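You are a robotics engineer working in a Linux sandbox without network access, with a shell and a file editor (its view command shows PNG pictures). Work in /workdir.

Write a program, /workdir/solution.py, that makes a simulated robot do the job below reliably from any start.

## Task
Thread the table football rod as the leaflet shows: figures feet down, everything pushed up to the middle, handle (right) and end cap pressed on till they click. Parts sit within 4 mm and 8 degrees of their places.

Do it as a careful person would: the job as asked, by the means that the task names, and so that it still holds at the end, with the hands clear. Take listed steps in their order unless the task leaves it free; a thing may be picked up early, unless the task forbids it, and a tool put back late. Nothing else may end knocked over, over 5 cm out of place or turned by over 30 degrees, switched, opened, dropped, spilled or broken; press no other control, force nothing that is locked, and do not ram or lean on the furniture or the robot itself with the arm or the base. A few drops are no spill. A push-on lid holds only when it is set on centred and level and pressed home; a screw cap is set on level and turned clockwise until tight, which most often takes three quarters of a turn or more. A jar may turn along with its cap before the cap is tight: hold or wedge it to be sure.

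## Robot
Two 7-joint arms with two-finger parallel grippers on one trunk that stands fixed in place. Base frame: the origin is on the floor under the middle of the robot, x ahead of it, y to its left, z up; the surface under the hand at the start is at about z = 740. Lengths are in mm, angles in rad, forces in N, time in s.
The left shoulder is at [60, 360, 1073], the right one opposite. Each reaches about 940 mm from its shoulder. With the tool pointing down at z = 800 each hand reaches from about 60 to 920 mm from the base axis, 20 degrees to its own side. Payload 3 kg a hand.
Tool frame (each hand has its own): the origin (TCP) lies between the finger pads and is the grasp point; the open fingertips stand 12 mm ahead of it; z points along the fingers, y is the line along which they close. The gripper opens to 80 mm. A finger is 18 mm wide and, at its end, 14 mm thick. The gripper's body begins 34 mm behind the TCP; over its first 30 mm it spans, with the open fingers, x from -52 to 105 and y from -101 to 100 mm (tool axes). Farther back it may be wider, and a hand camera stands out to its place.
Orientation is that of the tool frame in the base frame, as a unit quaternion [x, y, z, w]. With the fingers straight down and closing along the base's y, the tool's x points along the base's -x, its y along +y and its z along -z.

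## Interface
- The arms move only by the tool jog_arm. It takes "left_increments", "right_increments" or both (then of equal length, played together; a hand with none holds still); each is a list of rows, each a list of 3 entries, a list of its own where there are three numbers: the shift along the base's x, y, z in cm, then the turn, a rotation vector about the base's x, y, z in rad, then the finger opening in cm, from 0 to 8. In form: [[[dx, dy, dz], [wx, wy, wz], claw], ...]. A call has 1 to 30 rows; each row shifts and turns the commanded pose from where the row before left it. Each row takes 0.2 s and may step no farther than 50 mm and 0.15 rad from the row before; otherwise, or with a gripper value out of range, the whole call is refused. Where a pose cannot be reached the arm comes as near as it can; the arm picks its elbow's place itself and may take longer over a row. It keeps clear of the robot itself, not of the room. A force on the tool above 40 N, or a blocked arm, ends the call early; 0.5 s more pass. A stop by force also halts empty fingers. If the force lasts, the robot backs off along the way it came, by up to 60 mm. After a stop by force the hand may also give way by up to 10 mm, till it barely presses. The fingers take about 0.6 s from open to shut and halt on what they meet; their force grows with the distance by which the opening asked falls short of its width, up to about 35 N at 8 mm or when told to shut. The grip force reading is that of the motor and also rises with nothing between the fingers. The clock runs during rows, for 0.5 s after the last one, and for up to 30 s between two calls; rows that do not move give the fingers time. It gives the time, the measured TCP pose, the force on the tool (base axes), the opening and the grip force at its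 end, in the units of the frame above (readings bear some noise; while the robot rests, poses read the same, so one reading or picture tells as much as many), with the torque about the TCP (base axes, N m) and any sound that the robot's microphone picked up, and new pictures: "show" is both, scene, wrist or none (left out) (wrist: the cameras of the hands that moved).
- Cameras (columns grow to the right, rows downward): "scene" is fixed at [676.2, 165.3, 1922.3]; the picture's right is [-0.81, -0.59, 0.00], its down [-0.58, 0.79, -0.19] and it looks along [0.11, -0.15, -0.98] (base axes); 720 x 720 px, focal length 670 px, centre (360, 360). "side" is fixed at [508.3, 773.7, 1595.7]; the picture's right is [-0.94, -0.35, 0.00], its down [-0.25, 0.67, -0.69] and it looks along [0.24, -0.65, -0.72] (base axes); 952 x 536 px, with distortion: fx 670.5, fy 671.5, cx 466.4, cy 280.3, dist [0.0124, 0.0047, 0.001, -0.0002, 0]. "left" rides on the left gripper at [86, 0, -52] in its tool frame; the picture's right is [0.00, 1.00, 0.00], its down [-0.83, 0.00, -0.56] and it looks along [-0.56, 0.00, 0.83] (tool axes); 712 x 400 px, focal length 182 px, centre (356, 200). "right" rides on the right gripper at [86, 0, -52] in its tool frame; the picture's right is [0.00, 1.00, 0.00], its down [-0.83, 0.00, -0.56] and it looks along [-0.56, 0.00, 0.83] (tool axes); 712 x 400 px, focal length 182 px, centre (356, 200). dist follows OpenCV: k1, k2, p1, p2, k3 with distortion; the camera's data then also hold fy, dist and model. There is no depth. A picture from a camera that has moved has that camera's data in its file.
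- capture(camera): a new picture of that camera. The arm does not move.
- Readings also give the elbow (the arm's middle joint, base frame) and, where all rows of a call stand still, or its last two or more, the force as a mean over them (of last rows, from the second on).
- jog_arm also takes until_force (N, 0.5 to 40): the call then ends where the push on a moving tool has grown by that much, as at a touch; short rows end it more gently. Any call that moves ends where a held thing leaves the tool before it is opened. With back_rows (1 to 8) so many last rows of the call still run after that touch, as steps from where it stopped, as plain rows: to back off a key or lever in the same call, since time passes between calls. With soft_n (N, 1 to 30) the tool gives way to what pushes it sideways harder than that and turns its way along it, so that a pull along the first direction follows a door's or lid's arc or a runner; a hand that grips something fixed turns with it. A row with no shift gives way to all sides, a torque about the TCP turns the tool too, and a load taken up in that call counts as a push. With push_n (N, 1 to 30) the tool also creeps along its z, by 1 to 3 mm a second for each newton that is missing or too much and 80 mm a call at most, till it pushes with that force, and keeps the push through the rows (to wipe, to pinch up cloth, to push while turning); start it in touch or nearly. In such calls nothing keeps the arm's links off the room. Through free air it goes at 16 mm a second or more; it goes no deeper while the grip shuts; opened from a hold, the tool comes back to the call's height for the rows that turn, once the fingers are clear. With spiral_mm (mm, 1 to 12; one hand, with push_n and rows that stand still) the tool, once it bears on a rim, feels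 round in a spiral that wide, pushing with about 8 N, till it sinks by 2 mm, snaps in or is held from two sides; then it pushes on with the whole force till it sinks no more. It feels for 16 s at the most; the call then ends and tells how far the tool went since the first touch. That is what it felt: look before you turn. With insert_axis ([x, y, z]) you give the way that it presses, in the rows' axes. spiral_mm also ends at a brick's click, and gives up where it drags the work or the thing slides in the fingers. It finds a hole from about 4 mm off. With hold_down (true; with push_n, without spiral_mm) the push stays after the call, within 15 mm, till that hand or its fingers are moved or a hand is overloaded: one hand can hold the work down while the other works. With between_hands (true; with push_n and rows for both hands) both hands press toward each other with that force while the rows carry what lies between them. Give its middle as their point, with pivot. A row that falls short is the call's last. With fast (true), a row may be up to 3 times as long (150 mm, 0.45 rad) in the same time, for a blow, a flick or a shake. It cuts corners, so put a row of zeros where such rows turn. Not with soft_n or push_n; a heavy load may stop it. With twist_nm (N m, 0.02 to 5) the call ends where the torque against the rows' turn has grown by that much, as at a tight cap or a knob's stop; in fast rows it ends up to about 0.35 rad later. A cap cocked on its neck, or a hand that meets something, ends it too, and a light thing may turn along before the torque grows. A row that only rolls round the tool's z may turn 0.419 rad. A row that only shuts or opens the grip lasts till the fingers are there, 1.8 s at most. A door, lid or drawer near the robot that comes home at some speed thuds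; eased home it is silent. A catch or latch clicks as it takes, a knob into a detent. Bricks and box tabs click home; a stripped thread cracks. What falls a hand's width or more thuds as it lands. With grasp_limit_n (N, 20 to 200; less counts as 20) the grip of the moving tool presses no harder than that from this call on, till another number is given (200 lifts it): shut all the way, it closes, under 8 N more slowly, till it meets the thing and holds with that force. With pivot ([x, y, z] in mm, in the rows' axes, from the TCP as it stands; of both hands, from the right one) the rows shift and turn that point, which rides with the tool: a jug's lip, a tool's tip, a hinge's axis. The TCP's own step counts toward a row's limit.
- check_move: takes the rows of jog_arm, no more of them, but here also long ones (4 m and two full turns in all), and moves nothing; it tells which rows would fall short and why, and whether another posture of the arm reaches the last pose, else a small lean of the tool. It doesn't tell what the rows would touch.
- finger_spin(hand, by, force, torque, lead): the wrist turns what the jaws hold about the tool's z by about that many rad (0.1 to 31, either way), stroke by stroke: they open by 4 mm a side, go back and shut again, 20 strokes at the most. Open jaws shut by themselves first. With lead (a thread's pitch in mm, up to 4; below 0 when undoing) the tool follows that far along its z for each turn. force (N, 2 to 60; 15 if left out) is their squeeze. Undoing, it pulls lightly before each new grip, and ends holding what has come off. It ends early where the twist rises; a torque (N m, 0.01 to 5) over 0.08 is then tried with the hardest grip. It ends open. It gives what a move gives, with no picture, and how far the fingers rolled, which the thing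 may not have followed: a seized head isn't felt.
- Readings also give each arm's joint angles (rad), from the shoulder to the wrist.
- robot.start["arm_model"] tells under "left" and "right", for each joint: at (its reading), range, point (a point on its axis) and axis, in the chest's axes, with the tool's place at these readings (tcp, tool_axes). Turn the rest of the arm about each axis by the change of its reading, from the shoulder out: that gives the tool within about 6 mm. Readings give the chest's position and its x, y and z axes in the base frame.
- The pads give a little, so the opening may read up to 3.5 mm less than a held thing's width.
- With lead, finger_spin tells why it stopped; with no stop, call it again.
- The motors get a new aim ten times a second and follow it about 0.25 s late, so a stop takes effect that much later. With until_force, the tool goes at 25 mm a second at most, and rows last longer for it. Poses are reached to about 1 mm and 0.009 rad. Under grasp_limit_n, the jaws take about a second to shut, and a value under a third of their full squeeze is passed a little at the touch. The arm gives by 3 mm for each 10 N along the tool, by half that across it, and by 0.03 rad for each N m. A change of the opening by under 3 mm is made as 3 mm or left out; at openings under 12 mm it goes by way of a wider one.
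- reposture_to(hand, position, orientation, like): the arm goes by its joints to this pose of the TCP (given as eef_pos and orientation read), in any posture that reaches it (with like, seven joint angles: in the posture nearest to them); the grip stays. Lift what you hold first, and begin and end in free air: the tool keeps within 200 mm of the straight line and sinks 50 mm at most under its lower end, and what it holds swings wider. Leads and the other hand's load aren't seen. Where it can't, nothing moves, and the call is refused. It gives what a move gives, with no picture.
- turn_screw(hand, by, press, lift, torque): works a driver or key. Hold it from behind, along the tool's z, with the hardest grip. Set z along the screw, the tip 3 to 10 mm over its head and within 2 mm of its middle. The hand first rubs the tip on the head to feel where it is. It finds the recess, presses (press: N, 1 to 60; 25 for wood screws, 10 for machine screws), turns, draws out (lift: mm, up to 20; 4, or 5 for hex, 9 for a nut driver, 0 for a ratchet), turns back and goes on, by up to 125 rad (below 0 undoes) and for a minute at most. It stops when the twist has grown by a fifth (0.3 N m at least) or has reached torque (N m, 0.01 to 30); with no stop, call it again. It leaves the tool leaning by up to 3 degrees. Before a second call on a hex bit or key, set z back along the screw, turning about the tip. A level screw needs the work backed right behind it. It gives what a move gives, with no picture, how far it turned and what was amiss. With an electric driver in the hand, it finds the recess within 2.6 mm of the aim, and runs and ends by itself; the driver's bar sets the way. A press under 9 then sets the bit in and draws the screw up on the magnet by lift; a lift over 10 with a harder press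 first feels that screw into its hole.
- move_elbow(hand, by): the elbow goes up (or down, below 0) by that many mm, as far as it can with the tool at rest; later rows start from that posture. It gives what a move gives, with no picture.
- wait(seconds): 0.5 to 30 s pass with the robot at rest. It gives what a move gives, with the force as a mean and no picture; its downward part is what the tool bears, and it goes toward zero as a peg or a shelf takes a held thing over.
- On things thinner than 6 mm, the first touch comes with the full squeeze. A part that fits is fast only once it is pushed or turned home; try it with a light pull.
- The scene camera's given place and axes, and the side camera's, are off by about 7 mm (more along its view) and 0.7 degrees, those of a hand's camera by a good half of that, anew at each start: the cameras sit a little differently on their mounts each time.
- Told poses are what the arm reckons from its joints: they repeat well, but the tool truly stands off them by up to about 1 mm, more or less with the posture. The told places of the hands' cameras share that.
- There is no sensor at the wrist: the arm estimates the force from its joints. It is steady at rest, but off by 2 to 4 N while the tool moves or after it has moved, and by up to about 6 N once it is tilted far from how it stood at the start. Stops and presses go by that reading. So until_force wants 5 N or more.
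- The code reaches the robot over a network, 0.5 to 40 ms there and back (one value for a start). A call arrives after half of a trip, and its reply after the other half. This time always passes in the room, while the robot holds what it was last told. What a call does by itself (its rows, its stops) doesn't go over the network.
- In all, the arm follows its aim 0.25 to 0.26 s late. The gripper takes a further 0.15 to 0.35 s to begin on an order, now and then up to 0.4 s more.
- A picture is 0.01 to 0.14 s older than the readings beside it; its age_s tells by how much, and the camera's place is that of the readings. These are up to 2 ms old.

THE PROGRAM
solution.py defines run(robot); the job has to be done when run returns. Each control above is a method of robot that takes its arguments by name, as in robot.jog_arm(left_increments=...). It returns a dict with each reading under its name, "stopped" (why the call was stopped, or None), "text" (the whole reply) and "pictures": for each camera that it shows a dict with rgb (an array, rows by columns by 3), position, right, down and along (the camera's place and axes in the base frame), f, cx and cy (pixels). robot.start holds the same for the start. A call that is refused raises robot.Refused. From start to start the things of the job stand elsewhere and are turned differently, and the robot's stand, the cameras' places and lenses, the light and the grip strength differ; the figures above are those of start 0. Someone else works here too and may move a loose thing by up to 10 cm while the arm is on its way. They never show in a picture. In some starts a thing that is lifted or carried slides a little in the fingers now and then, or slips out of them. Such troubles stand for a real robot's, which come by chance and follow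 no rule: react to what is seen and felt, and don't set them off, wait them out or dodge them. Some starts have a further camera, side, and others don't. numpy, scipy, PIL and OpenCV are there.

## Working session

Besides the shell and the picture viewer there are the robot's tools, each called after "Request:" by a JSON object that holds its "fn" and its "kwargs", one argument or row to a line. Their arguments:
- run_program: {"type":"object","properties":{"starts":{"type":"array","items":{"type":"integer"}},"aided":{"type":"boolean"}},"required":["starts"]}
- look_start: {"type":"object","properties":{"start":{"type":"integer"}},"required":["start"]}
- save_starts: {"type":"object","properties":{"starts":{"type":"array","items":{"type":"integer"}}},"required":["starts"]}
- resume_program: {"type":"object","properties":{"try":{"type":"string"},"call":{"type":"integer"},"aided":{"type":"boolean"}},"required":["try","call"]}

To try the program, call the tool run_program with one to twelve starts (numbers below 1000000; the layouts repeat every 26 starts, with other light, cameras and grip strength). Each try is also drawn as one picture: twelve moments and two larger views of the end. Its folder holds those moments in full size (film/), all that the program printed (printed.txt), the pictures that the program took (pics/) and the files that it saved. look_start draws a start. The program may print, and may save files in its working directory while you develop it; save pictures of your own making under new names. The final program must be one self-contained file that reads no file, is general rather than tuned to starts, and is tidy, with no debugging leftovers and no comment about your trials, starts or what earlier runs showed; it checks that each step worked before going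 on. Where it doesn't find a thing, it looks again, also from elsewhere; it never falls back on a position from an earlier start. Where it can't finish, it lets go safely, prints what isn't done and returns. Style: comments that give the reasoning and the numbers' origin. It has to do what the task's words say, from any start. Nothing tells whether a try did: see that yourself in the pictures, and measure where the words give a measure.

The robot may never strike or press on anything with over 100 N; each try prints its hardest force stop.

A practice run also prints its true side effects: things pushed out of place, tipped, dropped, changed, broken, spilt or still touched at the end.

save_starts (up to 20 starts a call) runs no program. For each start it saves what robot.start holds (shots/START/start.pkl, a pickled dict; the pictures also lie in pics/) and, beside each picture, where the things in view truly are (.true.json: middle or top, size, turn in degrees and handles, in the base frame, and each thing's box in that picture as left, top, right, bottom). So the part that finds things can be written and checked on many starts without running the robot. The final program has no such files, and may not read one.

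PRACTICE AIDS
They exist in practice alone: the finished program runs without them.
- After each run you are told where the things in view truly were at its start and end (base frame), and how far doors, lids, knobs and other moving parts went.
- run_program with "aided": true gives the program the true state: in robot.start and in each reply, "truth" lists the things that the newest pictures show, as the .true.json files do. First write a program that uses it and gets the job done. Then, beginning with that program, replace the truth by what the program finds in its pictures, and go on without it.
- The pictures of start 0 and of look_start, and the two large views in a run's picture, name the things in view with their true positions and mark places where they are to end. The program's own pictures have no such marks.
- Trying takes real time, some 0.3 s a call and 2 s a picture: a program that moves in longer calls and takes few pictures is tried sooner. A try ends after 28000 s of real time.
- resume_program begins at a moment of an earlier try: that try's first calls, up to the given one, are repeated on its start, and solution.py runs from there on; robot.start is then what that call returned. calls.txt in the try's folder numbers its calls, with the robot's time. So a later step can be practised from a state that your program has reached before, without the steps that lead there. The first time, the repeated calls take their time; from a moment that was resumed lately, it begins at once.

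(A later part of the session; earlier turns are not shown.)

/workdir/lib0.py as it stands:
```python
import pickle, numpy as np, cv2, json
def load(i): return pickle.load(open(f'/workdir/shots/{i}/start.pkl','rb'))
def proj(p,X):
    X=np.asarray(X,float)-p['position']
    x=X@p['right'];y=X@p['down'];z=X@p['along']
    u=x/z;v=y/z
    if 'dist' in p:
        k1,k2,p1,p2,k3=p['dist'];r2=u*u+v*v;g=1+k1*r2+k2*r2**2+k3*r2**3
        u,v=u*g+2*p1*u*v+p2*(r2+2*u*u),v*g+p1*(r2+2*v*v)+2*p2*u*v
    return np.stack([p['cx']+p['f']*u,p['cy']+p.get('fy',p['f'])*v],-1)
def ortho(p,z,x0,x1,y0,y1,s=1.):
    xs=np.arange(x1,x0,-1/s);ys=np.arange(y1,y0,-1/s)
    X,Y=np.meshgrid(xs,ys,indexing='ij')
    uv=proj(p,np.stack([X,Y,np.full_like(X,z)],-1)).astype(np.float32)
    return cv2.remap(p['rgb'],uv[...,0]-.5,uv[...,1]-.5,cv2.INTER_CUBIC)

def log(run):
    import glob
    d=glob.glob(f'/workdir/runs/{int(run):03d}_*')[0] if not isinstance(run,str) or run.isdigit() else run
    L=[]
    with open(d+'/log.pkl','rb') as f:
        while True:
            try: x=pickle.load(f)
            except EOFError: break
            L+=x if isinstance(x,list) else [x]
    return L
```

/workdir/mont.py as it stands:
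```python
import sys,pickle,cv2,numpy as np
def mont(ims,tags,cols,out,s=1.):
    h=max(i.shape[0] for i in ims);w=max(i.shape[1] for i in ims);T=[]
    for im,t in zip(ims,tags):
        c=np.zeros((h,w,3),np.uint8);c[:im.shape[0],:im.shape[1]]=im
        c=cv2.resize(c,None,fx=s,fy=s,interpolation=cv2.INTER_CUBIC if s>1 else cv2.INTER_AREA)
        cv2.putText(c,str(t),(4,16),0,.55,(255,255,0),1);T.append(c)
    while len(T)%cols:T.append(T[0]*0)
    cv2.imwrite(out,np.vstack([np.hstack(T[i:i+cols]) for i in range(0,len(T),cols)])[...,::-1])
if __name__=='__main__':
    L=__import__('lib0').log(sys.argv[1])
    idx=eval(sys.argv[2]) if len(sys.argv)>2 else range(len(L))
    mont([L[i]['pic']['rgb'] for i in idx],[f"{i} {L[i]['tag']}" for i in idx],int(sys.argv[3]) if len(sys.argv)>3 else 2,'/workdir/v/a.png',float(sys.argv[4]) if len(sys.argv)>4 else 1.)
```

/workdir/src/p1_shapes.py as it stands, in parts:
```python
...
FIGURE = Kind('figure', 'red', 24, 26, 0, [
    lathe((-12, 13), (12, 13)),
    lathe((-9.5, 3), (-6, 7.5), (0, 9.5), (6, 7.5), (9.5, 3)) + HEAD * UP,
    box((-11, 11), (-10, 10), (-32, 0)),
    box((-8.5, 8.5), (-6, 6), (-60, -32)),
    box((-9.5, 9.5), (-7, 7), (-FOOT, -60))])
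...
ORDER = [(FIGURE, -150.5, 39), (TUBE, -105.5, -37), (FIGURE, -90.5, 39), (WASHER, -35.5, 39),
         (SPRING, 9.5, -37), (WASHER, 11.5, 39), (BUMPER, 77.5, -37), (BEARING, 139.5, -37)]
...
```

Request:
{"fn": "run_program", "kwargs": {
  "starts": [202,203,204,205,206,207,208,209,210,211,212,213],
  "aided": true
}}

```text
start 202: the program crashed; ended at 677 s after 489 calls; force stops 2, the hardest at 40 N; side effects: none; picture: runs/019_start202/film.png
truly, at the start (base frame, mm): football figure middle [725.0, 42.0, 800.0], turned -89.0 degrees; spacer tube middle [650.0, -4.0, 759.0], turned -89.0 degrees; football figure middle [727.0, -18.0, 800.0], turned -89.0 degrees; nylon washer middle [728.0, -73.0, 763.0], turned -89.0 degrees; buffer spring middle [653.0, -119.0, 758.0], turned -89.0 degrees; nylon washer middle [729.0, -120.0, 763.0], turned -89.0 degrees; rubber bumper middle [654.0, -187.0, 762.0], turned -89.0 degrees; rod bearing middle [656.0, -249.0, 765.0], turned -89.0 degrees; football figure middle [779.0, 235.0, 800.0], turned -90.0 degrees; spacer tube middle [703.0, 281.0, 759.0], turned -90.0 degrees; football figure middle [779.0, 295.0, 800.0], turned -90.0 degrees; nylon washer middle [779.0, 350.0, 763.0], turned -90.0 degrees; buffer spring middle [704.0, 396.0, 758.0], turned -90.0 degrees; nylon washer middle [780.0, 397.0, 763.0], turned -90.0 degrees; rubber bumper middle [704.0, 464.0, 762.0], turned -90.0 degrees; rod bearing middle [705.0, 526.0, 765.0], turned -90.0 degrees
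truly, at the end (base frame, mm): football figure middle [820.0, 10.0, 834.0], turned -90.0 degrees; spacer tube middle [820.0, -60.0, 854.0], turned -90.0 degrees; football figure middle [820.0, -130.0, 834.0], turned -90.0 degrees; nylon washer middle [820.0, -144.0, 854.0], turned -90.0 degrees; buffer spring middle [652.0, -116.0, 759.0], turned -89.0 degrees; nylon washer middle [820.0, -149.0, 854.0], turned -90.0 degrees; rubber bumper middle [820.0, -163.0, 854.0], turned -90.0 degrees; rod bearing middle [820.0, -189.0, 854.0], turned -90.0 degrees; football figure middle [820.0, 150.0, 834.0], turned -90.0 degrees; spacer tube middle [634.0, 281.0, 759.0], turned -92.0 degrees; football figure middle [820.0, 174.0, 834.0], turned -90.0 degrees; nylon washer middle [820.0, 189.0, 854.0], turned -90.0 degrees; buffer spring middle [820.0, 211.0, 854.0], turned -90.0 degrees; nylon washer middle [820.0, 234.0, 854.0], turned -90.0 degrees; rubber bumper middle [820.0, 247.0, 854.0], turned -90.0 degrees; rod bearing middle [820.0, 273.0, 854.0], turned -90.0 degrees
The left half is not done: stopped in row 8 (left hand): the force on the tool passed its limit at 40 N (the readings are from after the stop); the commanded pose is now the measured one.
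Traceback (most recent call last):
  File "solution.py", line 952, in run
    half.work()
    ~~~~~~~~~^^
  File "solution.py", line 942, in work
    self.put_board_back()
    ~~~~~~~~~~~~~~~~~~~^^
  File "solution.py", line 757, in put_board_back
    if hand.touch(pose.at_height(hand.aim.at[2]), 15):
       ~~~~~~~~~~^^^^^^^^^^^^^^^^^^^^^^^^^^^^^^^^^^^^
  File "solution.py", line 464, in touch
    while self.move(goal, step, until_force=force):
          ~~~~~~~~~^^^^^^^^^^^^^^^^^^^^^^^^^^^^^^^
  File "solution.py", line 456, in move
    raise (Slipped if 'left the tool' in stopped else Trouble)(stopped)
<run_path>.Trouble: stopped in row 8 (left hand): the force on the tool passed its limit at 40 N (the readings are from after the stop); the commanded pose is now the measured one

During handling of the above exception, another exception occurred:

Traceback (most recent call last):
  File "solution.py", line 1007, in run
    _run(_Spy(robot))
    ~~~~^^^^^^^^^^^^^
  File "solution.py", line 958, in run
    half.survey_board()
    ~~~~~~~~~~~~~~~~~^^
  File "solution.py", line 998, in g
    try: r = f(s, *a, **k)
             ~^^^^^^^^^^^^
  File "solution.py", line 699, in survey_board
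    view = self.overview(middle[0] - back, middle[1] + aside, height)
  File "solution.py", line 636, in overview
    self.travel(Pose(np.array([x, y, TABLE + height]), WIDE), 80)
    ~~~~~~~~~~~^^^^^^^^^^^^^^^^^^^^^^^^^^^^^^^^^^^^^^^^^^^^^^^^^^
  File "solution.py", line 624, in travel
    way = self.route(goal)
  File "solution.py", line 619, in route
    raise Trouble('there is no free way')
<run_path>.Trouble: there is no free way

start 203: the program ran to its end; ended at 680 s after 499 calls; force stops 0; side effects: none; picture: runs/019_start203/film.png
truly, at the start (base frame, mm): football figure middle [687.0, 44.0, 800.0], turned -86.0 degrees; spacer tube middle [614.0, -5.0, 759.0], turned -86.0 degrees; football figure middle [691.0, -16.0, 800.0], turned -86.0 degrees; nylon washer middle [694.0, -71.0, 763.0], turned -86.0 degrees; buffer spring middle [621.0, -120.0, 758.0], turned -86.0 degrees; nylon washer middle [697.0, -118.0, 763.0], turned -86.0 degrees; rubber bumper middle [626.0, -188.0, 762.0], turned -86.0 degrees; rod bearing middle [629.0, -250.0, 765.0], turned -86.0 degrees; football figure middle [708.0, 201.0, 800.0], turned -108.0 degrees; spacer tube middle [650.0, 267.0, 759.0], turned -108.0 degrees; football figure middle [727.0, 258.0, 800.0], turned -108.0 degrees; nylon washer middle [744.0, 310.0, 763.0], turned -108.0 degrees; buffer spring middle [686.0, 376.0, 758.0], turned -108.0 degrees; nylon washer middle [759.0, 355.0, 763.0], turned -108.0 degrees; rubber bumper middle [707.0, 441.0, 762.0], turned -108.0 degrees; rod bearing middle [726.0, 500.0, 765.0], turned -108.0 degrees
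truly, at the end (base frame, mm): football figure middle [820.0, 10.0, 834.0], turned -90.0 degrees; spacer tube middle [820.0, -60.0, 854.0], turned -90.0 degrees; football figure middle [820.0, -130.0, 834.0], turned -90.0 degrees; nylon washer middle [820.0, -144.0, 854.0], turned -90.0 degrees; buffer spring middle [820.0, -167.0, 854.0], turned -90.0 degrees; nylon washer middle [820.0, -189.0, 854.0], turned -90.0 degrees; rubber bumper middle [820.0, -203.0, 854.0], turned -90.0 degrees; rod bearing middle [820.0, -229.0, 854.0], turned -90.0 degrees; football figure middle [820.0, 150.0, 834.0], turned -90.0 degrees; spacer tube middle [820.0, 220.0, 854.0], turned -90.0 degrees; football figure middle [820.0, 290.0, 834.0], turned -90.0 degrees; nylon washer middle [820.0, 304.0, 854.0], turned -90.0 degrees; buffer spring middle [820.0, 327.0, 854.0], turned -90.0 degrees; nylon washer middle [820.0, 349.0, 854.0], turned -90.0 degrees; rubber bumper middle [820.0, 363.0, 854.0], turned -90.0 degrees; rod bearing middle [820.0, 389.0, 854.0], turned -90.0 degrees

start 204: the program ran to its end; ended at 670 s after 498 calls; force stops 0; side effects: none; picture: runs/019_start204/film.png
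truly, at the start (base frame, mm): football figure middle [684.0, 4.0, 800.0], turned -87.0 degrees; spacer tube middle [611.0, -45.0, 759.0], turned -87.0 degrees; football figure middle [688.0, -56.0, 800.0], turned -87.0 degrees; nylon washer middle [691.0, -110.0, 763.0], turned -87.0 degrees; buffer spring middle [618.0, -160.0, 758.0], turned -87.0 degrees; nylon washer middle [694.0, -157.0, 763.0], turned -87.0 degrees; rubber bumper middle [622.0, -228.0, 762.0], turned -87.0 degrees; rod bearing middle [625.0, -290.0, 765.0], turned -87.0 degrees; football figure middle [789.0, 215.0, 800.0], turned -76.0 degrees; spacer tube middle [705.0, 240.0, 759.0], turned -76.0 degrees; football figure middle [775.0, 273.0, 800.0], turned -76.0 degrees; nylon washer middle [761.0, 326.0, 763.0], turned -76.0 degrees; buffer spring middle [676.0, 351.0, 758.0], turned -76.0 degrees; nylon washer middle [749.0, 372.0, 763.0], turned -76.0 degrees; rubber bumper middle [660.0, 417.0, 762.0], turned -76.0 degrees; rod bearing middle [644.0, 477.0, 765.0], turned -76.0 degrees
truly, at the end (base frame, mm): football figure middle [820.0, 10.0, 834.0], turned -90.0 degrees; spacer tube middle [820.0, -60.0, 854.0], turned -90.0 degrees; football figure middle [822.0, -130.0, 835.0], turned -90.0 degrees; nylon washer middle [820.0, -144.0, 854.0], turned -90.0 degrees; buffer spring middle [820.0, -167.0, 854.0], turned -90.0 degrees; nylon washer middle [820.0, -189.0, 854.0], turned -89.0 degrees; rubber bumper middle [820.0, -203.0, 854.0], turned -89.0 degrees; rod bearing middle [820.0, -229.0, 854.0], turned -90.0 degrees; football figure middle [820.0, 150.0, 834.0], turned -90.0 degrees; spacer tube middle [820.0, 220.0, 854.0], turned -90.0 degrees; football figure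 middle [820.0, 290.0, 834.0], turned -90.0 degrees; nylon washer middle [820.0, 304.0, 854.0], turned -90.0 degrees; buffer spring middle [820.0, 327.0, 854.0], turned -90.0 degrees; nylon washer middle [820.0, 349.0, 854.0], turned -90.0 degrees; rubber bumper middle [820.0, 363.0, 854.0], turned -90.0 degrees; rod bearing middle [820.0, 389.0, 854.0], turned -90.0 degrees

start 205: the program ran to its end; ended at 769 s after 559 calls; force stops 0; side effects: none; picture: runs/019_start205/film.png
truly, at the start (base frame, mm): football figure middle [700.0, 46.0, 800.0], turned -92.0 degrees; spacer tube middle [622.0, 4.0, 759.0], turned -92.0 degrees; football figure middle [697.0, -14.0, 800.0], turned -92.0 degrees; nylon washer middle [695.0, -69.0, 763.0], turned -92.0 degrees; buffer spring middle [618.0, -111.0, 758.0], turned -92.0 degrees; nylon washer middle [694.0, -116.0, 763.0], turned -92.0 degrees; rubber bumper middle [615.0, -179.0, 762.0], turned -92.0 degrees; rod bearing middle [613.0, -241.0, 765.0], turned -92.0 degrees; football figure middle [711.0, 204.0, 800.0], turned -111.0 degrees; spacer tube middle [655.0, 272.0, 759.0], turned -111.0 degrees; football figure middle [732.0, 260.0, 800.0], turned -111.0 degrees; nylon washer middle [751.0, 311.0, 763.0], turned -111.0 degrees; buffer spring middle [696.0, 380.0, 758.0], turned -111.0 degrees; nylon washer middle [767.0, 355.0, 763.0], turned -111.0 degrees; rubber bumper middle [719.0, 444.0, 762.0], turned -111.0 degrees; rod bearing middle [741.0, 502.0, 765.0], turned -111.0 degrees
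truly, at the end (base frame, mm): football figure middle [820.0, 10.0, 834.0], turned -90.0 degrees; spacer tube middle [611.0, 4.0, 759.0], turned -91.0 degrees; football figure middle [828.0, -313.0, 751.0], turned 17.0 degrees; nylon washer middle [820.0, -4.0, 854.0], turned -90.0 degrees; buffer spring middle [820.0, -27.0, 854.0], turned -90.0 degrees; nylon washer middle [820.0, -49.0, 854.0], turned -90.0 degrees; rubber bumper middle [820.0, -63.0, 854.0], turned -90.0 degrees; rod bearing middle [820.0, -89.0, 854.0], turned -90.0 degrees; football figure middle [779.0, 169.0, 753.0], turned 47.0 degrees; spacer tube middle [820.0, 196.0, 854.0], turned -90.0 degrees; football figure middle [820.0, 266.0, 834.0], turned -90.0 degrees; nylon washer middle [820.0, 280.0, 854.0], turned -90.0 degrees; buffer spring middle [820.0, 303.0, 854.0], turned -90.0 degrees; nylon washer middle [820.0, 325.0, 854.0], turned -90.0 degrees; rubber bumper middle [820.0, 339.0, 854.0], turned -90.0 degrees; rod bearing middle [820.0, 365.0, 854.0], turned -90.0 degrees

start 206: the program ran to its end; ended at 684 s after 504 calls; force stops 0; side effects: none; picture: runs/019_start206/film.png
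truly, at the start (base frame, mm): football figure middle [723.0, 46.0, 800.0], turned -89.0 degrees; spacer tube middle [648.0, 0.0, 759.0], turned -89.0 degrees; football figure middle [724.0, -14.0, 800.0], turned -89.0 degrees; nylon washer middle [725.0, -69.0, 763.0], turned -89.0 degrees; buffer spring middle [649.0, -115.0, 758.0], turned -89.0 degrees; nylon washer middle [725.0, -116.0, 763.0], turned -89.0 degrees; rubber bumper middle [650.0, -183.0, 762.0], turned -89.0 degrees; rod bearing middle [651.0, -245.0, 765.0], turned -89.0 degrees; football figure middle [758.0, 186.0, 800.0], turned -95.0 degrees; spacer tube middle [686.0, 238.0, 759.0], turned -95.0 degrees; football figure middle [763.0, 246.0, 800.0], turned -95.0 degrees; nylon washer middle [768.0, 301.0, 763.0], turned -95.0 degrees; buffer spring middle [697.0, 353.0, 758.0], turned -95.0 degrees; nylon washer middle [772.0, 348.0, 763.0], turned -95.0 degrees; rubber bumper middle [703.0, 420.0, 762.0], turned -95.0 degrees; rod bearing middle [709.0, 482.0, 765.0], turned -95.0 degrees
truly, at the end (base frame, mm): football figure middle [820.0, 10.0, 834.0], turned -90.0 degrees; spacer tube middle [820.0, -59.0, 854.0], turned -90.0 degrees; football figure middle [820.0, -129.0, 834.0], turned -90.0 degrees; nylon washer middle [820.0, -144.0, 854.0], turned -90.0 degrees; buffer spring middle [820.0, -166.0, 854.0], turned -90.0 degrees; nylon washer middle [820.0, -189.0, 854.0], turned -90.0 degrees; rubber bumper middle [820.0, -202.0, 854.0], turned -90.0 degrees; rod bearing middle [820.0, -229.0, 854.0], turned -90.0 degrees; football figure middle [820.0, 150.0, 834.0], turned -90.0 degrees; spacer tube middle [820.0, 220.0, 854.0], turned -90.0 degrees; football figure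 middle [820.0, 290.0, 834.0], turned -90.0 degrees; nylon washer middle [820.0, 304.0, 854.0], turned -90.0 degrees; buffer spring middle [820.0, 327.0, 854.0], turned -90.0 degrees; nylon washer middle [820.0, 349.0, 854.0], turned -90.0 degrees; rubber bumper middle [820.0, 363.0, 854.0], turned -90.0 degrees; rod bearing middle [820.0, 389.0, 854.0], turned -90.0 degrees

start 207: the program crashed; ended at 691 s after 507 calls; force stops 1, the hardest at 40 N; side effects: none; picture: runs/019_start207/film.png
truly, at the start (base frame, mm): football figure middle [731.0, 22.0, 800.0], turned -72.0 degrees; spacer tube middle [672.0, -44.0, 759.0], turned -72.0 degrees; football figure middle [749.0, -35.0, 800.0], turned -72.0 degrees; nylon washer middle [766.0, -87.0, 763.0], turned -72.0 degrees; buffer spring middle [708.0, -154.0, 758.0], turned -72.0 degrees; nylon washer middle [781.0, -132.0, 763.0], turned -72.0 degrees; rubber bumper middle [730.0, -218.0, 762.0], turned -72.0 degrees; rod bearing middle [749.0, -277.0, 765.0], turned -72.0 degrees; football figure middle [780.0, 221.0, 800.0], turned -91.0 degrees; spacer tube middle [704.0, 267.0, 759.0], turned -91.0 degrees; football figure middle [781.0, 281.0, 800.0], turned -91.0 degrees; nylon washer middle [781.0, 336.0, 763.0], turned -91.0 degrees; buffer spring middle [706.0, 382.0, 758.0], turned -91.0 degrees; nylon washer middle [782.0, 383.0, 763.0], turned -91.0 degrees; rubber bumper middle [707.0, 450.0, 762.0], turned -91.0 degrees; rod bearing middle [708.0, 512.0, 765.0], turned -91.0 degrees
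truly, at the end (base frame, mm): football figure middle [820.0, 10.0, 834.0], turned -90.0 degrees; spacer tube middle [820.0, -60.0, 854.0], turned -90.0 degrees; football figure middle [820.0, -130.0, 834.0], turned -90.0 degrees; nylon washer middle [820.0, -144.0, 854.0], turned -90.0 degrees; buffer spring middle [820.0, -167.0, 854.0], turned -90.0 degrees; nylon washer middle [820.0, -189.0, 854.0], turned -90.0 degrees; rubber bumper middle [820.0, -203.0, 854.0], turned -90.0 degrees; rod bearing middle [820.0, -229.0, 854.0], turned -90.0 degrees; football figure middle [820.0, 150.0, 834.0], turned -90.0 degrees; spacer tube middle [820.0, 220.0, 854.0], turned -90.0 degrees; football figure middle [819.0, 290.0, 834.0], turned -90.0 degrees; nylon washer middle [820.0, 304.0, 854.0], turned -90.0 degrees; buffer spring middle [820.0, 327.0, 854.0], turned -90.0 degrees; nylon washer middle [820.0, 349.0, 854.0], turned -90.0 degrees; rubber bumper middle [820.0, 363.0, 854.0], turned -90.0 degrees; rod bearing middle [820.0, 389.0, 854.0], turned -90.0 degrees
The left half is not done: stopped in row 7 (left hand): the force on the tool passed its limit at 40 N (the readings are from after the stop); the commanded pose is now the measured one.
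Traceback (most recent call last):
  File "solution.py", line 952, in run
    half.work()
    ~~~~~~~~~^^
  File "solution.py", line 942, in work
    self.put_board_back()
    ~~~~~~~~~~~~~~~~~~~^^
  File "solution.py", line 757, in put_board_back
    if hand.touch(pose.at_height(hand.aim.at[2]), 15):
       ~~~~~~~~~~^^^^^^^^^^^^^^^^^^^^^^^^^^^^^^^^^^^^
  File "solution.py", line 464, in touch
    while self.move(goal, step, until_force=force):
          ~~~~~~~~~^^^^^^^^^^^^^^^^^^^^^^^^^^^^^^^
  File "solution.py", line 456, in move
    raise (Slipped if 'left the tool' in stopped else Trouble)(stopped)
<run_path>.Trouble: stopped in row 7 (left hand): the force on the tool passed its limit at 40 N (the readings are from after the stop); the commanded pose is now the measured one

During handling of the above exception, another exception occurred:

Traceback (most recent call last):
  File "solution.py", line 1007, in run
    _run(_Spy(robot))
    ~~~~^^^^^^^^^^^^^
  File "solution.py", line 958, in run
    half.survey_board()
    ~~~~~~~~~~~~~~~~~^^
  File "solution.py", line 998, in g
    try: r = f(s, *a, **k)
             ~^^^^^^^^^^^^
  File "solution.py", line 699, in survey_board
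    view = self.overview(middle[0] - back, middle[1] + aside, height)
  File "solution.py", line 636, in overview
    self.travel(Pose(np.array([x, y, TABLE + height]), WIDE), 80)
    ~~~~~~~~~~~^^^^^^^^^^^^^^^^^^^^^^^^^^^^^^^^^^^^^^^^^^^^^^^^^^
  File "solution.py", line 624, in travel
    way = self.route(goal)
  File "solution.py", line 619, in route
    raise Trouble('there is no free way')
<run_path>.Trouble: there is no free way

start 208: the program crashed; ended at 345 s after 254 calls; force stops 1, the hardest at 40 N; side effects: none; picture: runs/019_start208/film.png
truly, at the start (base frame, mm): football figure middle [748.0, -19.0, 800.0], turned -89.0 degrees; spacer tube middle [672.0, -64.0, 759.0], turned -89.0 degrees; football figure middle [748.0, -79.0, 800.0], turned -89.0 degrees; nylon washer middle [749.0, -134.0, 763.0], turned -89.0 degrees; buffer spring middle [673.0, -179.0, 758.0], turned -89.0 degrees; nylon washer middle [749.0, -181.0, 763.0], turned -89.0 degrees; rubber bumper middle [674.0, -247.0, 762.0], turned -89.0 degrees; rod bearing middle [675.0, -309.0, 765.0], turned -89.0 degrees; football figure middle [687.0, 93.0, 800.0], turned -107.0 degrees; spacer tube middle [628.0, 159.0, 759.0], turned -107.0 degrees; football figure middle [705.0, 151.0, 800.0], turned -107.0 degrees; nylon washer middle [721.0, 203.0, 763.0], turned -107.0 degrees; buffer spring middle [662.0, 269.0, 758.0], turned -107.0 degrees; nylon washer middle [735.0, 248.0, 763.0], turned -107.0 degrees; rubber bumper middle [683.0, 334.0, 762.0], turned -107.0 degrees; rod bearing middle [701.0, 393.0, 765.0], turned -107.0 degrees
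truly, at the end (base frame, mm): football figure middle [820.0, 10.0, 834.0], turned -90.0 degrees; spacer tube middle [820.0, -60.0, 854.0], turned -90.0 degrees; football figure middle [820.0, -130.0, 834.0], turned -90.0 degrees; nylon washer middle [820.0, -144.0, 854.0], turned -90.0 degrees; buffer spring middle [820.0, -167.0, 854.0], turned -90.0 degrees; nylon washer middle [820.0, -189.0, 854.0], turned -90.0 degrees; rubber bumper middle [820.0, -203.0, 854.0], turned -90.0 degrees; rod bearing middle [820.0, -229.0, 854.0], turned -90.0 degrees; football figure middle [687.0, 93.0, 800.0], turned -107.0 degrees; spacer tube middle [628.0, 159.0, 759.0], turned -107.0 degrees; football figure middle [705.0, 151.0, 800.0], turned -107.0 degrees; nylon washer middle [721.0, 203.0, 763.0], turned -107.0 degrees; buffer spring middle [662.0, 269.0, 758.0], turned -107.0 degrees; nylon washer middle [735.0, 248.0, 763.0], turned -107.0 degrees; rubber bumper middle [683.0, 334.0, 762.0], turned -107.0 degrees; rod bearing middle [701.0, 393.0, 765.0], turned -107.0 degrees
The right half is not done: stopped in row 16 (right hand): the force on the tool passed its limit at 40 N (the readings are from after the stop); the commanded pose is now the measured one.
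Traceback (most recent call last):
  File "solution.py", line 952, in run
    half.work()
    ~~~~~~~~~^^
  File "solution.py", line 942, in work
    self.put_board_back()
    ~~~~~~~~~~~~~~~~~~~^^
  File "solution.py", line 757, in put_board_back
    if hand.touch(pose.at_height(hand.aim.at[2]), 15):
       ~~~~~~~~~~^^^^^^^^^^^^^^^^^^^^^^^^^^^^^^^^^^^^
  File "solution.py", line 464, in touch
    while self.move(goal, step, until_force=force):
          ~~~~~~~~~^^^^^^^^^^^^^^^^^^^^^^^^^^^^^^^
  File "solution.py", line 456, in move
    raise (Slipped if 'left the tool' in stopped else Trouble)(stopped)
<run_path>.Trouble: stopped in row 16 (right hand): the force on the tool passed its limit at 40 N (the readings are from after the stop); the commanded pose is now the measured one

During handling of the above exception, another exception occurred:

Traceback (most recent call last):
  File "solution.py", line 1007, in run
    _run(_Spy(robot))
    ~~~~^^^^^^^^^^^^^
  File "solution.py", line 958, in run
    half.survey_board()
    ~~~~~~~~~~~~~~~~~^^
  File "solution.py", line 998, in g
    try: r = f(s, *a, **k)
             ~^^^^^^^^^^^^
  File "solution.py", line 699, in survey_board
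    view = self.overview(middle[0] - back, middle[1] + aside, height)
  File "solution.py", line 636, in overview
    self.travel(Pose(np.array([x, y, TABLE + height]), WIDE), 80)
    ~~~~~~~~~~~^^^^^^^^^^^^^^^^^^^^^^^^^^^^^^^^^^^^^^^^^^^^^^^^^^
  File "solution.py", line 624, in travel
    way = self.route(goal)
  File "solution.py", line 619, in route
    raise Trouble('there is no free way')
<run_path>.Trouble: there is no free way

start 209: the program ran to its end; ended at 650 s after 485 calls; force stops 0; side effects: none; picture: runs/019_start209/film.png
truly, at the start (base frame, mm): football figure middle [690.0, 42.0, 800.0], turned -87.0 degrees; spacer tube middle [616.0, -7.0, 759.0], turned -87.0 degrees; football figure middle [693.0, -18.0, 800.0], turned -87.0 degrees; nylon washer middle [697.0, -73.0, 763.0], turned -87.0 degrees; buffer spring middle [623.0, -122.0, 758.0], turned -87.0 degrees; nylon washer middle [699.0, -120.0, 763.0], turned -87.0 degrees; rubber bumper middle [628.0, -190.0, 762.0], turned -87.0 degrees; rod bearing middle [631.0, -252.0, 765.0], turned -87.0 degrees; football figure middle [685.0, 179.0, 800.0], turned -92.0 degrees; spacer tube middle [611.0, 227.0, 759.0], turned -92.0 degrees; football figure middle [687.0, 239.0, 800.0], turned -92.0 degrees; nylon washer middle [689.0, 294.0, 763.0], turned -92.0 degrees; buffer spring middle [615.0, 342.0, 758.0], turned -92.0 degrees; nylon washer middle [691.0, 341.0, 763.0], turned -92.0 degrees; rubber bumper middle [617.0, 410.0, 762.0], turned -92.0 degrees; rod bearing middle [619.0, 472.0, 765.0], turned -92.0 degrees
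truly, at the end (base frame, mm): football figure middle [820.0, 10.0, 834.0], turned -90.0 degrees; spacer tube middle [820.0, -60.0, 854.0], turned -90.0 degrees; football figure middle [819.0, -130.0, 834.0], turned -90.0 degrees; nylon washer middle [820.0, -144.0, 854.0], turned -90.0 degrees; buffer spring middle [820.0, -167.0, 854.0], turned -90.0 degrees; nylon washer middle [820.0, -189.0, 854.0], turned -91.0 degrees; rubber bumper middle [820.0, -203.0, 854.0], turned -91.0 degrees; rod bearing middle [820.0, -229.0, 854.0], turned -90.0 degrees; football figure middle [820.0, 150.0, 834.0], turned -90.0 degrees; spacer tube middle [820.0, 220.0, 854.0], turned -90.0 degrees; football figure middle [820.0, 290.0, 834.0], turned -90.0 degrees; nylon washer middle [820.0, 304.0, 854.0], turned -90.0 degrees; buffer spring middle [820.0, 327.0, 854.0], turned -90.0 degrees; nylon washer middle [820.0, 349.0, 854.0], turned -90.0 degrees; rubber bumper middle [820.0, 363.0, 854.0], turned -90.0 degrees; rod bearing middle [820.0, 389.0, 854.0], turned -90.0 degrees

start 210: the program ran to its end; ended at 707 s after 511 calls; force stops 0; side effects: none; picture: runs/019_start210/film.png
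truly, at the start (base frame, mm): football figure middle [723.0, -6.0, 800.0], turned -74.0 degrees; spacer tube middle [662.0, -71.0, 759.0], turned -74.0 degrees; football figure middle [739.0, -64.0, 800.0], turned -74.0 degrees; nylon washer middle [754.0, -117.0, 763.0], turned -74.0 degrees; buffer spring middle [694.0, -181.0, 758.0], turned -74.0 degrees; nylon washer middle [767.0, -162.0, 763.0], turned -74.0 degrees; rubber bumper middle [712.0, -246.0, 762.0], turned -74.0 degrees; rod bearing middle [730.0, -306.0, 765.0], turned -74.0 degrees; football figure middle [701.0, 193.0, 800.0], turned -109.0 degrees; spacer tube middle [644.0, 260.0, 759.0], turned -109.0 degrees; football figure middle [721.0, 250.0, 800.0], turned -109.0 degrees; nylon washer middle [739.0, 302.0, 763.0], turned -109.0 degrees; buffer spring middle [681.0, 369.0, 758.0], turned -109.0 degrees; nylon washer middle [754.0, 346.0, 763.0], turned -109.0 degrees; rubber bumper middle [703.0, 433.0, 762.0], turned -109.0 degrees; rod bearing middle [723.0, 492.0, 765.0], turned -109.0 degrees
truly, at the end (base frame, mm): football figure middle [820.0, 10.0, 834.0], turned -90.0 degrees; spacer tube middle [820.0, -60.0, 854.0], turned -90.0 degrees; football figure middle [800.0, -166.0, 752.0], turned 107.0 degrees; nylon washer middle [820.0, -135.0, 854.0], turned -90.0 degrees; buffer spring middle [820.0, -157.0, 854.0], turned -90.0 degrees; nylon washer middle [820.0, -180.0, 854.0], turned -90.0 degrees; rubber bumper middle [820.0, -194.0, 854.0], turned -90.0 degrees; rod bearing middle [820.0, -220.0, 854.0], turned -90.0 degrees; football figure middle [820.0, 150.0, 834.0], turned -90.0 degrees; spacer tube middle [820.0, 220.0, 854.0], turned -90.0 degrees; football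 figure middle [820.0, 290.0, 834.0], turned -90.0 degrees; nylon washer middle [820.0, 304.0, 854.0], turned -90.0 degrees; buffer spring middle [820.0, 327.0, 854.0], turned -90.0 degrees; nylon washer middle [820.0, 349.0, 854.0], turned -90.0 degrees; rubber bumper middle [676.0, 555.0, 755.0], turned 98.0 degrees; rod bearing middle [820.0, 367.0, 854.0], turned -90.0 degrees

start 211: the program ran to its end; ended at 658 s after 483 calls; force stops 0; side effects: none; picture: runs/019_start211/film.png
truly, at the start (base frame, mm): football figure middle [691.0, 14.0, 800.0], turned -90.0 degrees; spacer tube middle [615.0, -32.0, 759.0], turned -90.0 degrees; football figure middle [691.0, -46.0, 800.0], turned -90.0 degrees; nylon washer middle [691.0, -101.0, 763.0], turned -90.0 degrees; buffer spring middle [615.0, -147.0, 758.0], turned -90.0 degrees; nylon washer middle [691.0, -148.0, 763.0], turned -90.0 degrees; rubber bumper middle [615.0, -215.0, 762.0], turned -90.0 degrees; rod bearing middle [616.0, -277.0, 765.0], turned -90.0 degrees; football figure middle [712.0, 134.0, 800.0], turned -85.0 degrees; spacer tube middle [633.0, 172.0, 759.0], turned -85.0 degrees; football figure middle [707.0, 194.0, 800.0], turned -85.0 degrees; nylon washer middle [702.0, 248.0, 763.0], turned -85.0 degrees; buffer spring middle [622.0, 286.0, 758.0], turned -85.0 degrees; nylon washer middle [698.0, 295.0, 763.0], turned -85.0 degrees; rubber bumper middle [616.0, 354.0, 762.0], turned -85.0 degrees; rod bearing middle [611.0, 416.0, 765.0], turned -85.0 degrees
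truly, at the end (base frame, mm): football figure middle [820.0, 10.0, 834.0], turned -90.0 degrees; spacer tube middle [820.0, -60.0, 854.0], turned -90.0 degrees; football figure middle [820.0, -130.0, 834.0], turned -90.0 degrees; nylon washer middle [820.0, -144.0, 854.0], turned -90.0 degrees; buffer spring middle [820.0, -167.0, 854.0], turned -90.0 degrees; nylon washer middle [820.0, -189.0, 854.0], turned -90.0 degrees; rubber bumper middle [820.0, -203.0, 854.0], turned -90.0 degrees; rod bearing middle [820.0, -229.0, 854.0], turned -90.0 degrees; football figure middle [820.0, 150.0, 834.0], turned -90.0 degrees; spacer tube middle [820.0, 220.0, 854.0], turned -90.0 degrees; football figure middle [820.0, 290.0, 834.0], turned -90.0 degrees; nylon washer middle [820.0, 304.0, 854.0], turned -90.0 degrees; buffer spring middle [820.0, 327.0, 854.0], turned -90.0 degrees; nylon washer middle [820.0, 349.0, 854.0], turned -90.0 degrees; rubber bumper middle [820.0, 363.0, 854.0], turned -90.0 degrees; rod bearing middle [820.0, 389.0, 854.0], turned -90.0 degrees

start 212: the program ran to its end; ended at 672 s after 492 calls; force stops 0; side effects: rod right bearing on the floor; picture: runs/019_start212/film.png
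truly, at the start (base frame, mm): football figure middle [705.0, -12.0, 800.0], turned -89.0 degrees; spacer tube middle [629.0, -58.0, 759.0], turned -89.0 degrees; football figure middle [706.0, -72.0, 800.0], turned -89.0 degrees; nylon washer middle [706.0, -127.0, 763.0], turned -89.0 degrees; buffer spring middle [631.0, -173.0, 758.0], turned -89.0 degrees; nylon washer middle [707.0, -174.0, 763.0], turned -89.0 degrees; rubber bumper middle [632.0, -241.0, 762.0], turned -89.0 degrees; rod bearing middle [633.0, -303.0, 765.0], turned -89.0 degrees; football figure middle [723.0, 205.0, 800.0], turned -96.0 degrees; spacer tube middle [652.0, 258.0, 759.0], turned -96.0 degrees; football figure middle [729.0, 265.0, 800.0], turned -96.0 degrees; nylon washer middle [735.0, 319.0, 763.0], turned -96.0 degrees; buffer spring middle [665.0, 372.0, 758.0], turned -96.0 degrees; nylon washer middle [740.0, 366.0, 763.0], turned -96.0 degrees; rubber bumper middle [672.0, 440.0, 762.0], turned -96.0 degrees; rod bearing middle [679.0, 502.0, 765.0], turned -96.0 degrees
truly, at the end (base frame, mm): football figure middle [820.0, 10.0, 834.0], turned -90.0 degrees; spacer tube middle [820.0, -59.0, 854.0], turned -90.0 degrees; football figure middle [820.0, -129.0, 834.0], turned -90.0 degrees; nylon washer middle [820.0, -144.0, 854.0], turned -90.0 degrees; buffer spring middle [820.0, -166.0, 854.0], turned -90.0 degrees; nylon washer middle [820.0, -189.0, 854.0], turned -90.0 degrees; rubber bumper middle [820.0, -202.0, 854.0], turned -90.0 degrees; rod bearing middle [563.0, -526.0, 18.0], turned 120.0 degrees; football figure middle [820.0, 150.0, 834.0], turned -90.0 degrees; spacer tube middle [820.0, 220.0, 854.0], turned -90.0 degrees; football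 figure middle [820.0, 290.0, 834.0], turned -90.0 degrees; nylon washer middle [820.0, 304.0, 854.0], turned -90.0 degrees; buffer spring middle [661.0, 369.0, 759.0], turned -96.0 degrees; nylon washer middle [820.0, 309.0, 854.0], turned -90.0 degrees; rubber bumper middle [820.0, 323.0, 854.0], turned -90.0 degrees; rod bearing middle [820.0, 349.0, 854.0], turned -90.0 degrees

start 213: the program ran to its end; ended at 672 s after 491 calls; force stops 0; side effects: none; picture: runs/019_start213/film.png
truly, at the start (base frame, mm): football figure middle [722.0, -2.0, 800.0], turned -93.0 degrees; spacer tube middle [643.0, -43.0, 759.0], turned -93.0 degrees; football figure middle [719.0, -62.0, 800.0], turned -93.0 degrees; nylon washer middle [716.0, -117.0, 763.0], turned -93.0 degrees; buffer spring middle [638.0, -158.0, 758.0], turned -93.0 degrees; nylon washer middle [713.0, -164.0, 763.0], turned -93.0 degrees; rubber bumper middle [634.0, -226.0, 762.0], turned -93.0 degrees; rod bearing middle [631.0, -288.0, 765.0], turned -93.0 degrees; football figure middle [683.0, 91.0, 800.0], turned -92.0 degrees; spacer tube middle [609.0, 139.0, 759.0], turned -92.0 degrees; football figure middle [685.0, 151.0, 800.0], turned -92.0 degrees; nylon washer middle [688.0, 206.0, 763.0], turned -92.0 degrees; buffer spring middle [614.0, 254.0, 758.0], turned -92.0 degrees; nylon washer middle [690.0, 253.0, 763.0], turned -92.0 degrees; rubber bumper middle [617.0, 322.0, 762.0], turned -92.0 degrees; rod bearing middle [619.0, 384.0, 765.0], turned -92.0 degrees
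truly, at the end (base frame, mm): football figure middle [820.0, 10.0, 834.0], turned -90.0 degrees; spacer tube middle [820.0, -59.0, 854.0], turned -90.0 degrees; football figure middle [820.0, -129.0, 834.0], turned -90.0 degrees; nylon washer middle [820.0, -144.0, 854.0], turned -90.0 degrees; buffer spring middle [820.0, -166.0, 854.0], turned -90.0 degrees; nylon washer middle [820.0, -189.0, 854.0], turned -90.0 degrees; rubber bumper middle [820.0, -202.0, 854.0], turned -90.0 degrees; rod bearing middle [820.0, -228.0, 854.0], turned -90.0 degrees; football figure middle [820.0, 150.0, 834.0], turned -90.0 degrees; spacer tube middle [820.0, 220.0, 854.0], turned -90.0 degrees; football figure middle [820.0, 290.0, 834.0], turned -90.0 degrees; nylon washer middle [820.0, 304.0, 854.0], turned -90.0 degrees; buffer spring middle [820.0, 327.0, 854.0], turned -90.0 degrees; nylon washer middle [820.0, 349.0, 854.0], turned -90.0 degrees; rubber bumper middle [820.0, 363.0, 854.0], turned -90.0 degrees; rod bearing middle [820.0, 389.0, 854.0], turned -90.0 degrees
```

```bash
cd /workdir; for s in 202 205 210 212; do echo == $s; grep -B4 -A1 "SKIP" runs/019_start$s/notes.txt | grep -v "  pic"| cut -c1-170; done; for s in 202 207 208; do echo == $s; tail -5 runs/019_start$s/notes.txt | grep -v "  pic"| cut -c1-170; done
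```

```text
== 202
[128 184] r seen washer 0.10 [1.7 0. ] 0.82
[131 187] r locate spring [ 4.3 -0.9  0. ] 0.86 0.48
[135 194]   !! pick stopped in row 4 (right hand): the held thing left the tool; the commanded pose is now the measured one None
[135 194]   SKIP spring Slipped('stopped in row 4 (right hand): the held thing left the tool; the commanded pose is now the 
--
[307 433] l seen figure 143.69 [ 1.7 -0.2] 0.55
[310 436] l locate tube [ 0.2 -1.5  0. ] 0.97 0.59
[312 441]   !! grip stopped in row 1 (left hand): the force on the tool passed its limit at 40 N (the readings are from after the  None
[312 441]   SKIP tube Trouble('stopped in row 1 (left hand): the force on the tool passed its limit at 40 N (the readings 
== 205
[60 92] r seen figure 141.53 [-0.5  2.5] 0.58
[63 96] r locate tube [1.4 0.1 0. ] 0.91 0.56
[68 104]   !! pick stopped in row 2 (right hand): the held thing left the tool; the commanded pose is now the measured one None
[68 104]   SKIP tube Slipped('stopped in row 2 (right hand): the held thing left the tool; the commanded pose is now the 
--
[112 158] r thread figure 9 0 2.51
[116 162] r thread figure 12 0 3.91
[120 167] r thread figure 0 3 0.21
[124 172] r thread figure 0 -3 0.31
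[125 172]   SKIP figure Trouble('the figure does not go on the rod')
--
[331 459] l feel_rod rod [820.3  80.2 854.2] -0.04 board [646.7 359.6] 3.59
[334 463] l locate figure [ 0.1 -2.   0. ] 0.91 0.49
[341 474]   !! travel stopped in row 4 (left hand): the held thing left the tool; the commanded pose is now the measured one thud
[341 474]   SKIP figure Slipped('stopped in row 4 (left hand): the held thing left the tool; the commanded pose is now the m
--
[406 564] l held washer [-0.4  1.4  3.9] 0.57
[408 567] l thread washer 0 0 20.30
[410 571]   !! push_home stopped in row 14 (left hand): the held thing left the tool; the commanded pose is now the measured one None
[410 571]   SKIP washer Slipped('stopped in row 14 (left hand): the held thing left the tool; the commanded pose is now the 
== 210
[429 603] l seen washer 0.59 [0.2 0. ] 0.88
[432 608] l locate bumper [ 3.3 -1.2  0. ] 0.93 0.65
[441 620]   !! travel stopped in row 5 (left hand): the held thing left the tool; the commanded pose is now the measured one thud
[441 620]   SKIP bumper Slipped('stopped in row 5 (left hand): the held thing left the tool; the commanded pose is now the m
== 212
[196 270] r seen bumper -0.32 [-0.6  0. ] 0.89
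[199 274] r locate bearing [1.6 1.1 0. ] 0.76 0.61
[207 286]   !! travel stopped in row 9 (right hand): the held thing left the tool; the commanded pose is now the measured one thud
[207 286]   SKIP bearing Slipped('stopped in row 9 (right hand): the held thing left the tool; the commanded pose is now the 
--
[370 515] l seen washer 0.44 [0.8 0. ] 0.93
[373 518] l locate spring [-0.7  0.7  0. ] 0.82 0.57
[377 526]   !! pick stopped in row 4 (left hand): the held thing left the tool; the commanded pose is now the measured one None
[377 526]   SKIP spring Slipped('stopped in row 4 (left hand): the held thing left the tool; the commanded pose is now the m
== 202
[483 669] l survey_board rod [819.7  80.8 855.1] -0.04 board [651.6 385.9] 1.27
[488 677]   !! touch stopped in row 8 (left hand): the force on the tool passed its limit at 40 N (the readings are from after the  None
[489 677]   TROUBLE in survey_board Trouble('there is no free way')
== 207
[501 683] l survey_board rod [819.3  79.  855.1] 0.13 board [645.8 370.2] -1.00
[506 691]   !! touch stopped in row 7 (left hand): the force on the tool passed its limit at 40 N (the readings are from after the  None
[507 691]   TROUBLE in survey_board Trouble('there is no free way')
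== 208
[248 335] r survey_board rod [819.3  80.3 854.3] 0.04 board [ 642.1 -166.4] -0.58
[253 345]   !! touch stopped in row 16 (right hand): the force on the tool passed its limit at 40 N (the readings are from after th None
[254 345]   TROUBLE in survey_board Trouble('there is no free way')
```

```bash
cd /workdir; sed -n '/locate figure/,$p' runs/019_start205/notes.txt | sed -n '18,42p' | cut -c1-150; echo; grep -n "figure\|washer" runs/019_start210/notes.txt | sed -n 5,14p| cut -c1-150; echo; cd dev; python3 - <<'E'
from t1 import *
import glob,re
# true in-hand offsets at the held pictures
KINDS=[o[0] for o in ORDER]
for run in sorted(glob.glob('/workdir/runs/019*')):
    L=log(run);out=[]
    for j,l in enumerate(L):
        if l['tag']!='check_load' or len(l['truth'])<16: continue
        k=l['hand']=='left';T=l['truth'][8*k:8*k+8];i=np.argmin([np.linalg.norm(np.array(t['centre'])-l['p']) for t in T]);t=T[i];kind=KINDS[i]
        if l['p'][1]*(2*k-1)>0 and np.linalg.norm(np.array(t['centre'])-l['p'])>50: continue
        up=24 if kind is FIGURE else 18.9-kind.width/2
        e=(np.array(t['centre'])-l['p'])@l['R']-[-kind.hold,0,up]
        if np.abs(e).max()>2.2 or (t['tilt']>2.5 and t['tilt']<87): out.append(f"{j}:{kind.name}{e}t{t['tilt']}")
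    print(run[-3:],*out)
E
```

```text
[88 130]   pic 11 check_load
[88 130] r held figure [-0.2  1.2 -2.2] 0.39
[91 134] r thread figure 0 0 -0.69
[95 138] r thread figure 3 0 -0.39
[99 143] r thread figure -3 0 -0.39
[103 147] r thread figure 6 0 0.41
[107 152] r thread figure -6 0 0.41
[112 158] r thread figure 9 0 2.51
[116 162] r thread figure 12 0 3.91
[120 167] r thread figure 0 3 0.21
[124 172] r thread figure 0 -3 0.31
[125 172]   SKIP figure Trouble('the figure does not go on the rod')
[126 172]   pic 12 _fit2
[133 181]   pic 13 survey_board
[133 181] r survey_board rod [819.6  79.9 854.1] 0.04 board [ 645.8 -101.9] -0.96
[136 184]   pic 14 _fit2
[136 184]   TRUTH [('figure', [820.0, -130.0, 834.0], -90.0, 1), ('r tube', [611.0, 4.0, 759.0], -91.0, 0), ('figure', [828.0, -313.0, 751.0], 17.0, 8
[139 188]   pic 15 locate
[139 188] r locate washer [ 2.  -0.3  0. ] 0.32 0.62
[150 202]   pic 16 check_load
[150 202] r held washer [0.8 1.7 2.6] 0.50
[152 205] r thread washer 0 0 20.42
[157 215] r home washer -0.12
[161 219]   pic 17 fit
[161 219] r seen washer 1.66 [1.8 0. ] 0.87

24:[88 130] r locate figure [-2.7 -1.4  0. ] 0.83 0.50
26:[97 144] r held figure [-0.1 -0.6  0.5] 0.36
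27:[100 148] r thread figure 0 0 6.57
28:[104 153] r thread figure 3 0 6.37
29:[107 157] r thread figure -3 0 15.77
31:[113 166] r seen figure 34.25 [-0.8  4.6] -0.00
33:[116 169] r locate washer [-2.3  0.1  0. ] 0.52 0.62
35:[126 182] r held washer [0.2 0.4 1.4] 0.50
36:[128 185] r thread washer 0 0 19.88
37:[131 191] r home washer -6.18

202 7:tube[0.6 0.2 0.8]t26 13:washer[ 0.4  0.5 -0.6]t4 26:bearing[0.6 0.2 0.4]t3
203 7:tube[ 0.1 -0.9  0.9]t16 10:figure[-0.2 -0.4  2.3]t0 13:washer[-1.4  0.  -0.3]t3 37:tube[-0.4 -0.2 -0.1]t5
204 7:tube[ 1.2 -0.1 -1.2]t19
205 11:figure[-3.3 -0.8 21.9]t2 16:washer[-0.5 -0.5  0.2]t19 19:spring[-3.4 -1.4 -0.1]t21 24:washer[-0.3 -0.6 -1.4]t20 27:bumper[-1.6 -0.7 -0.6]t20 30:bearing[-1.9 -0.4 -0.2]t20 60:bumper[-3.1  0.1 -1.1]t0 63:bearing[-2.2  0.3 -1.7]t1
206 4:figure[ 2.9 -0.9 -0.4]t1 7:tube[ 1.  -1.3 -2.6]t18 35:figure[-1.2  0.3  9.3]t5 47:spring[-1.3  0.5  1.1]t3
207 7:tube[-0.2  0.2  0.1]t27 16:spring[ 0.2 -0.5 -2.1]t8
208 7:tube[ 0.8 -0.2 -1.2]t15 16:spring[ 0.5  0.  -1. ]t4
209 7:tube[-1.1 -0.4 -0.2]t22
210 7:tube[ 0.7 -0.4 -1. ]t24
211 6:tube[ 0.7 -0.3 -0.6]t20
212 7:tube[ 0.9 -0.1 -0.2]t17 13:washer[-0.2  0.5 -1.2]t3 16:spring[-0.6  0.6  0.4]t3 38:tube[ 0.1  1.  -2.1]t4 41:figure[ 2.4 -0.3 11.1]t2 51:washer[-0.6  0.4  3.3]t1 54:bumper[-1.4 -0.3  2.6]t0
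213 7:tube[-0.2 -0.3 -0.9]t23 16:spring[-0.5 -0.4 -1.4]t9
```

```bash
cd /workdir; ls runs/019_start208/film runs/019_start208/pics | head -30; python3 - <<'E'
from lib0 import *
from mont import mont
ims=[];tags=[]
for s,idx in((208,[-1]),(207,[-1]),(202,[37,38]),(205,[11]),(210,[10])):
    L=log(f'/workdir/runs/019_start{s}')
    if s==202: idx=[i for i,l in enumerate(L) if l['n'] in(310,313)]
    for i in idx: ims.append(L[i]['pic']['rgb']);tags.append(f"{s} {L[i]['tag']} {L[i]['p'].round(1)} w{L[i]['w']}")
mont(ims,tags,2,'v/a.png')
E
```

```text
runs/019_start208/film:
00_0s.png
01_21s.png
02_41s.png
03_64s.png
04_84s.png
05_106s.png
06_127s.png
07_162s.png
08_191s.png
09_237s.png
10_279s.png
11_345s.png

runs/019_start208/pics:
000_left.json
000_left.png
000_right.json
000_right.png
000_scene.json
000_scene.png
000_side.json
000_side.png
006_right.json
006_right.png
009_right.json
009_right.png
021_right.json
021_right.png
054_right.json
```

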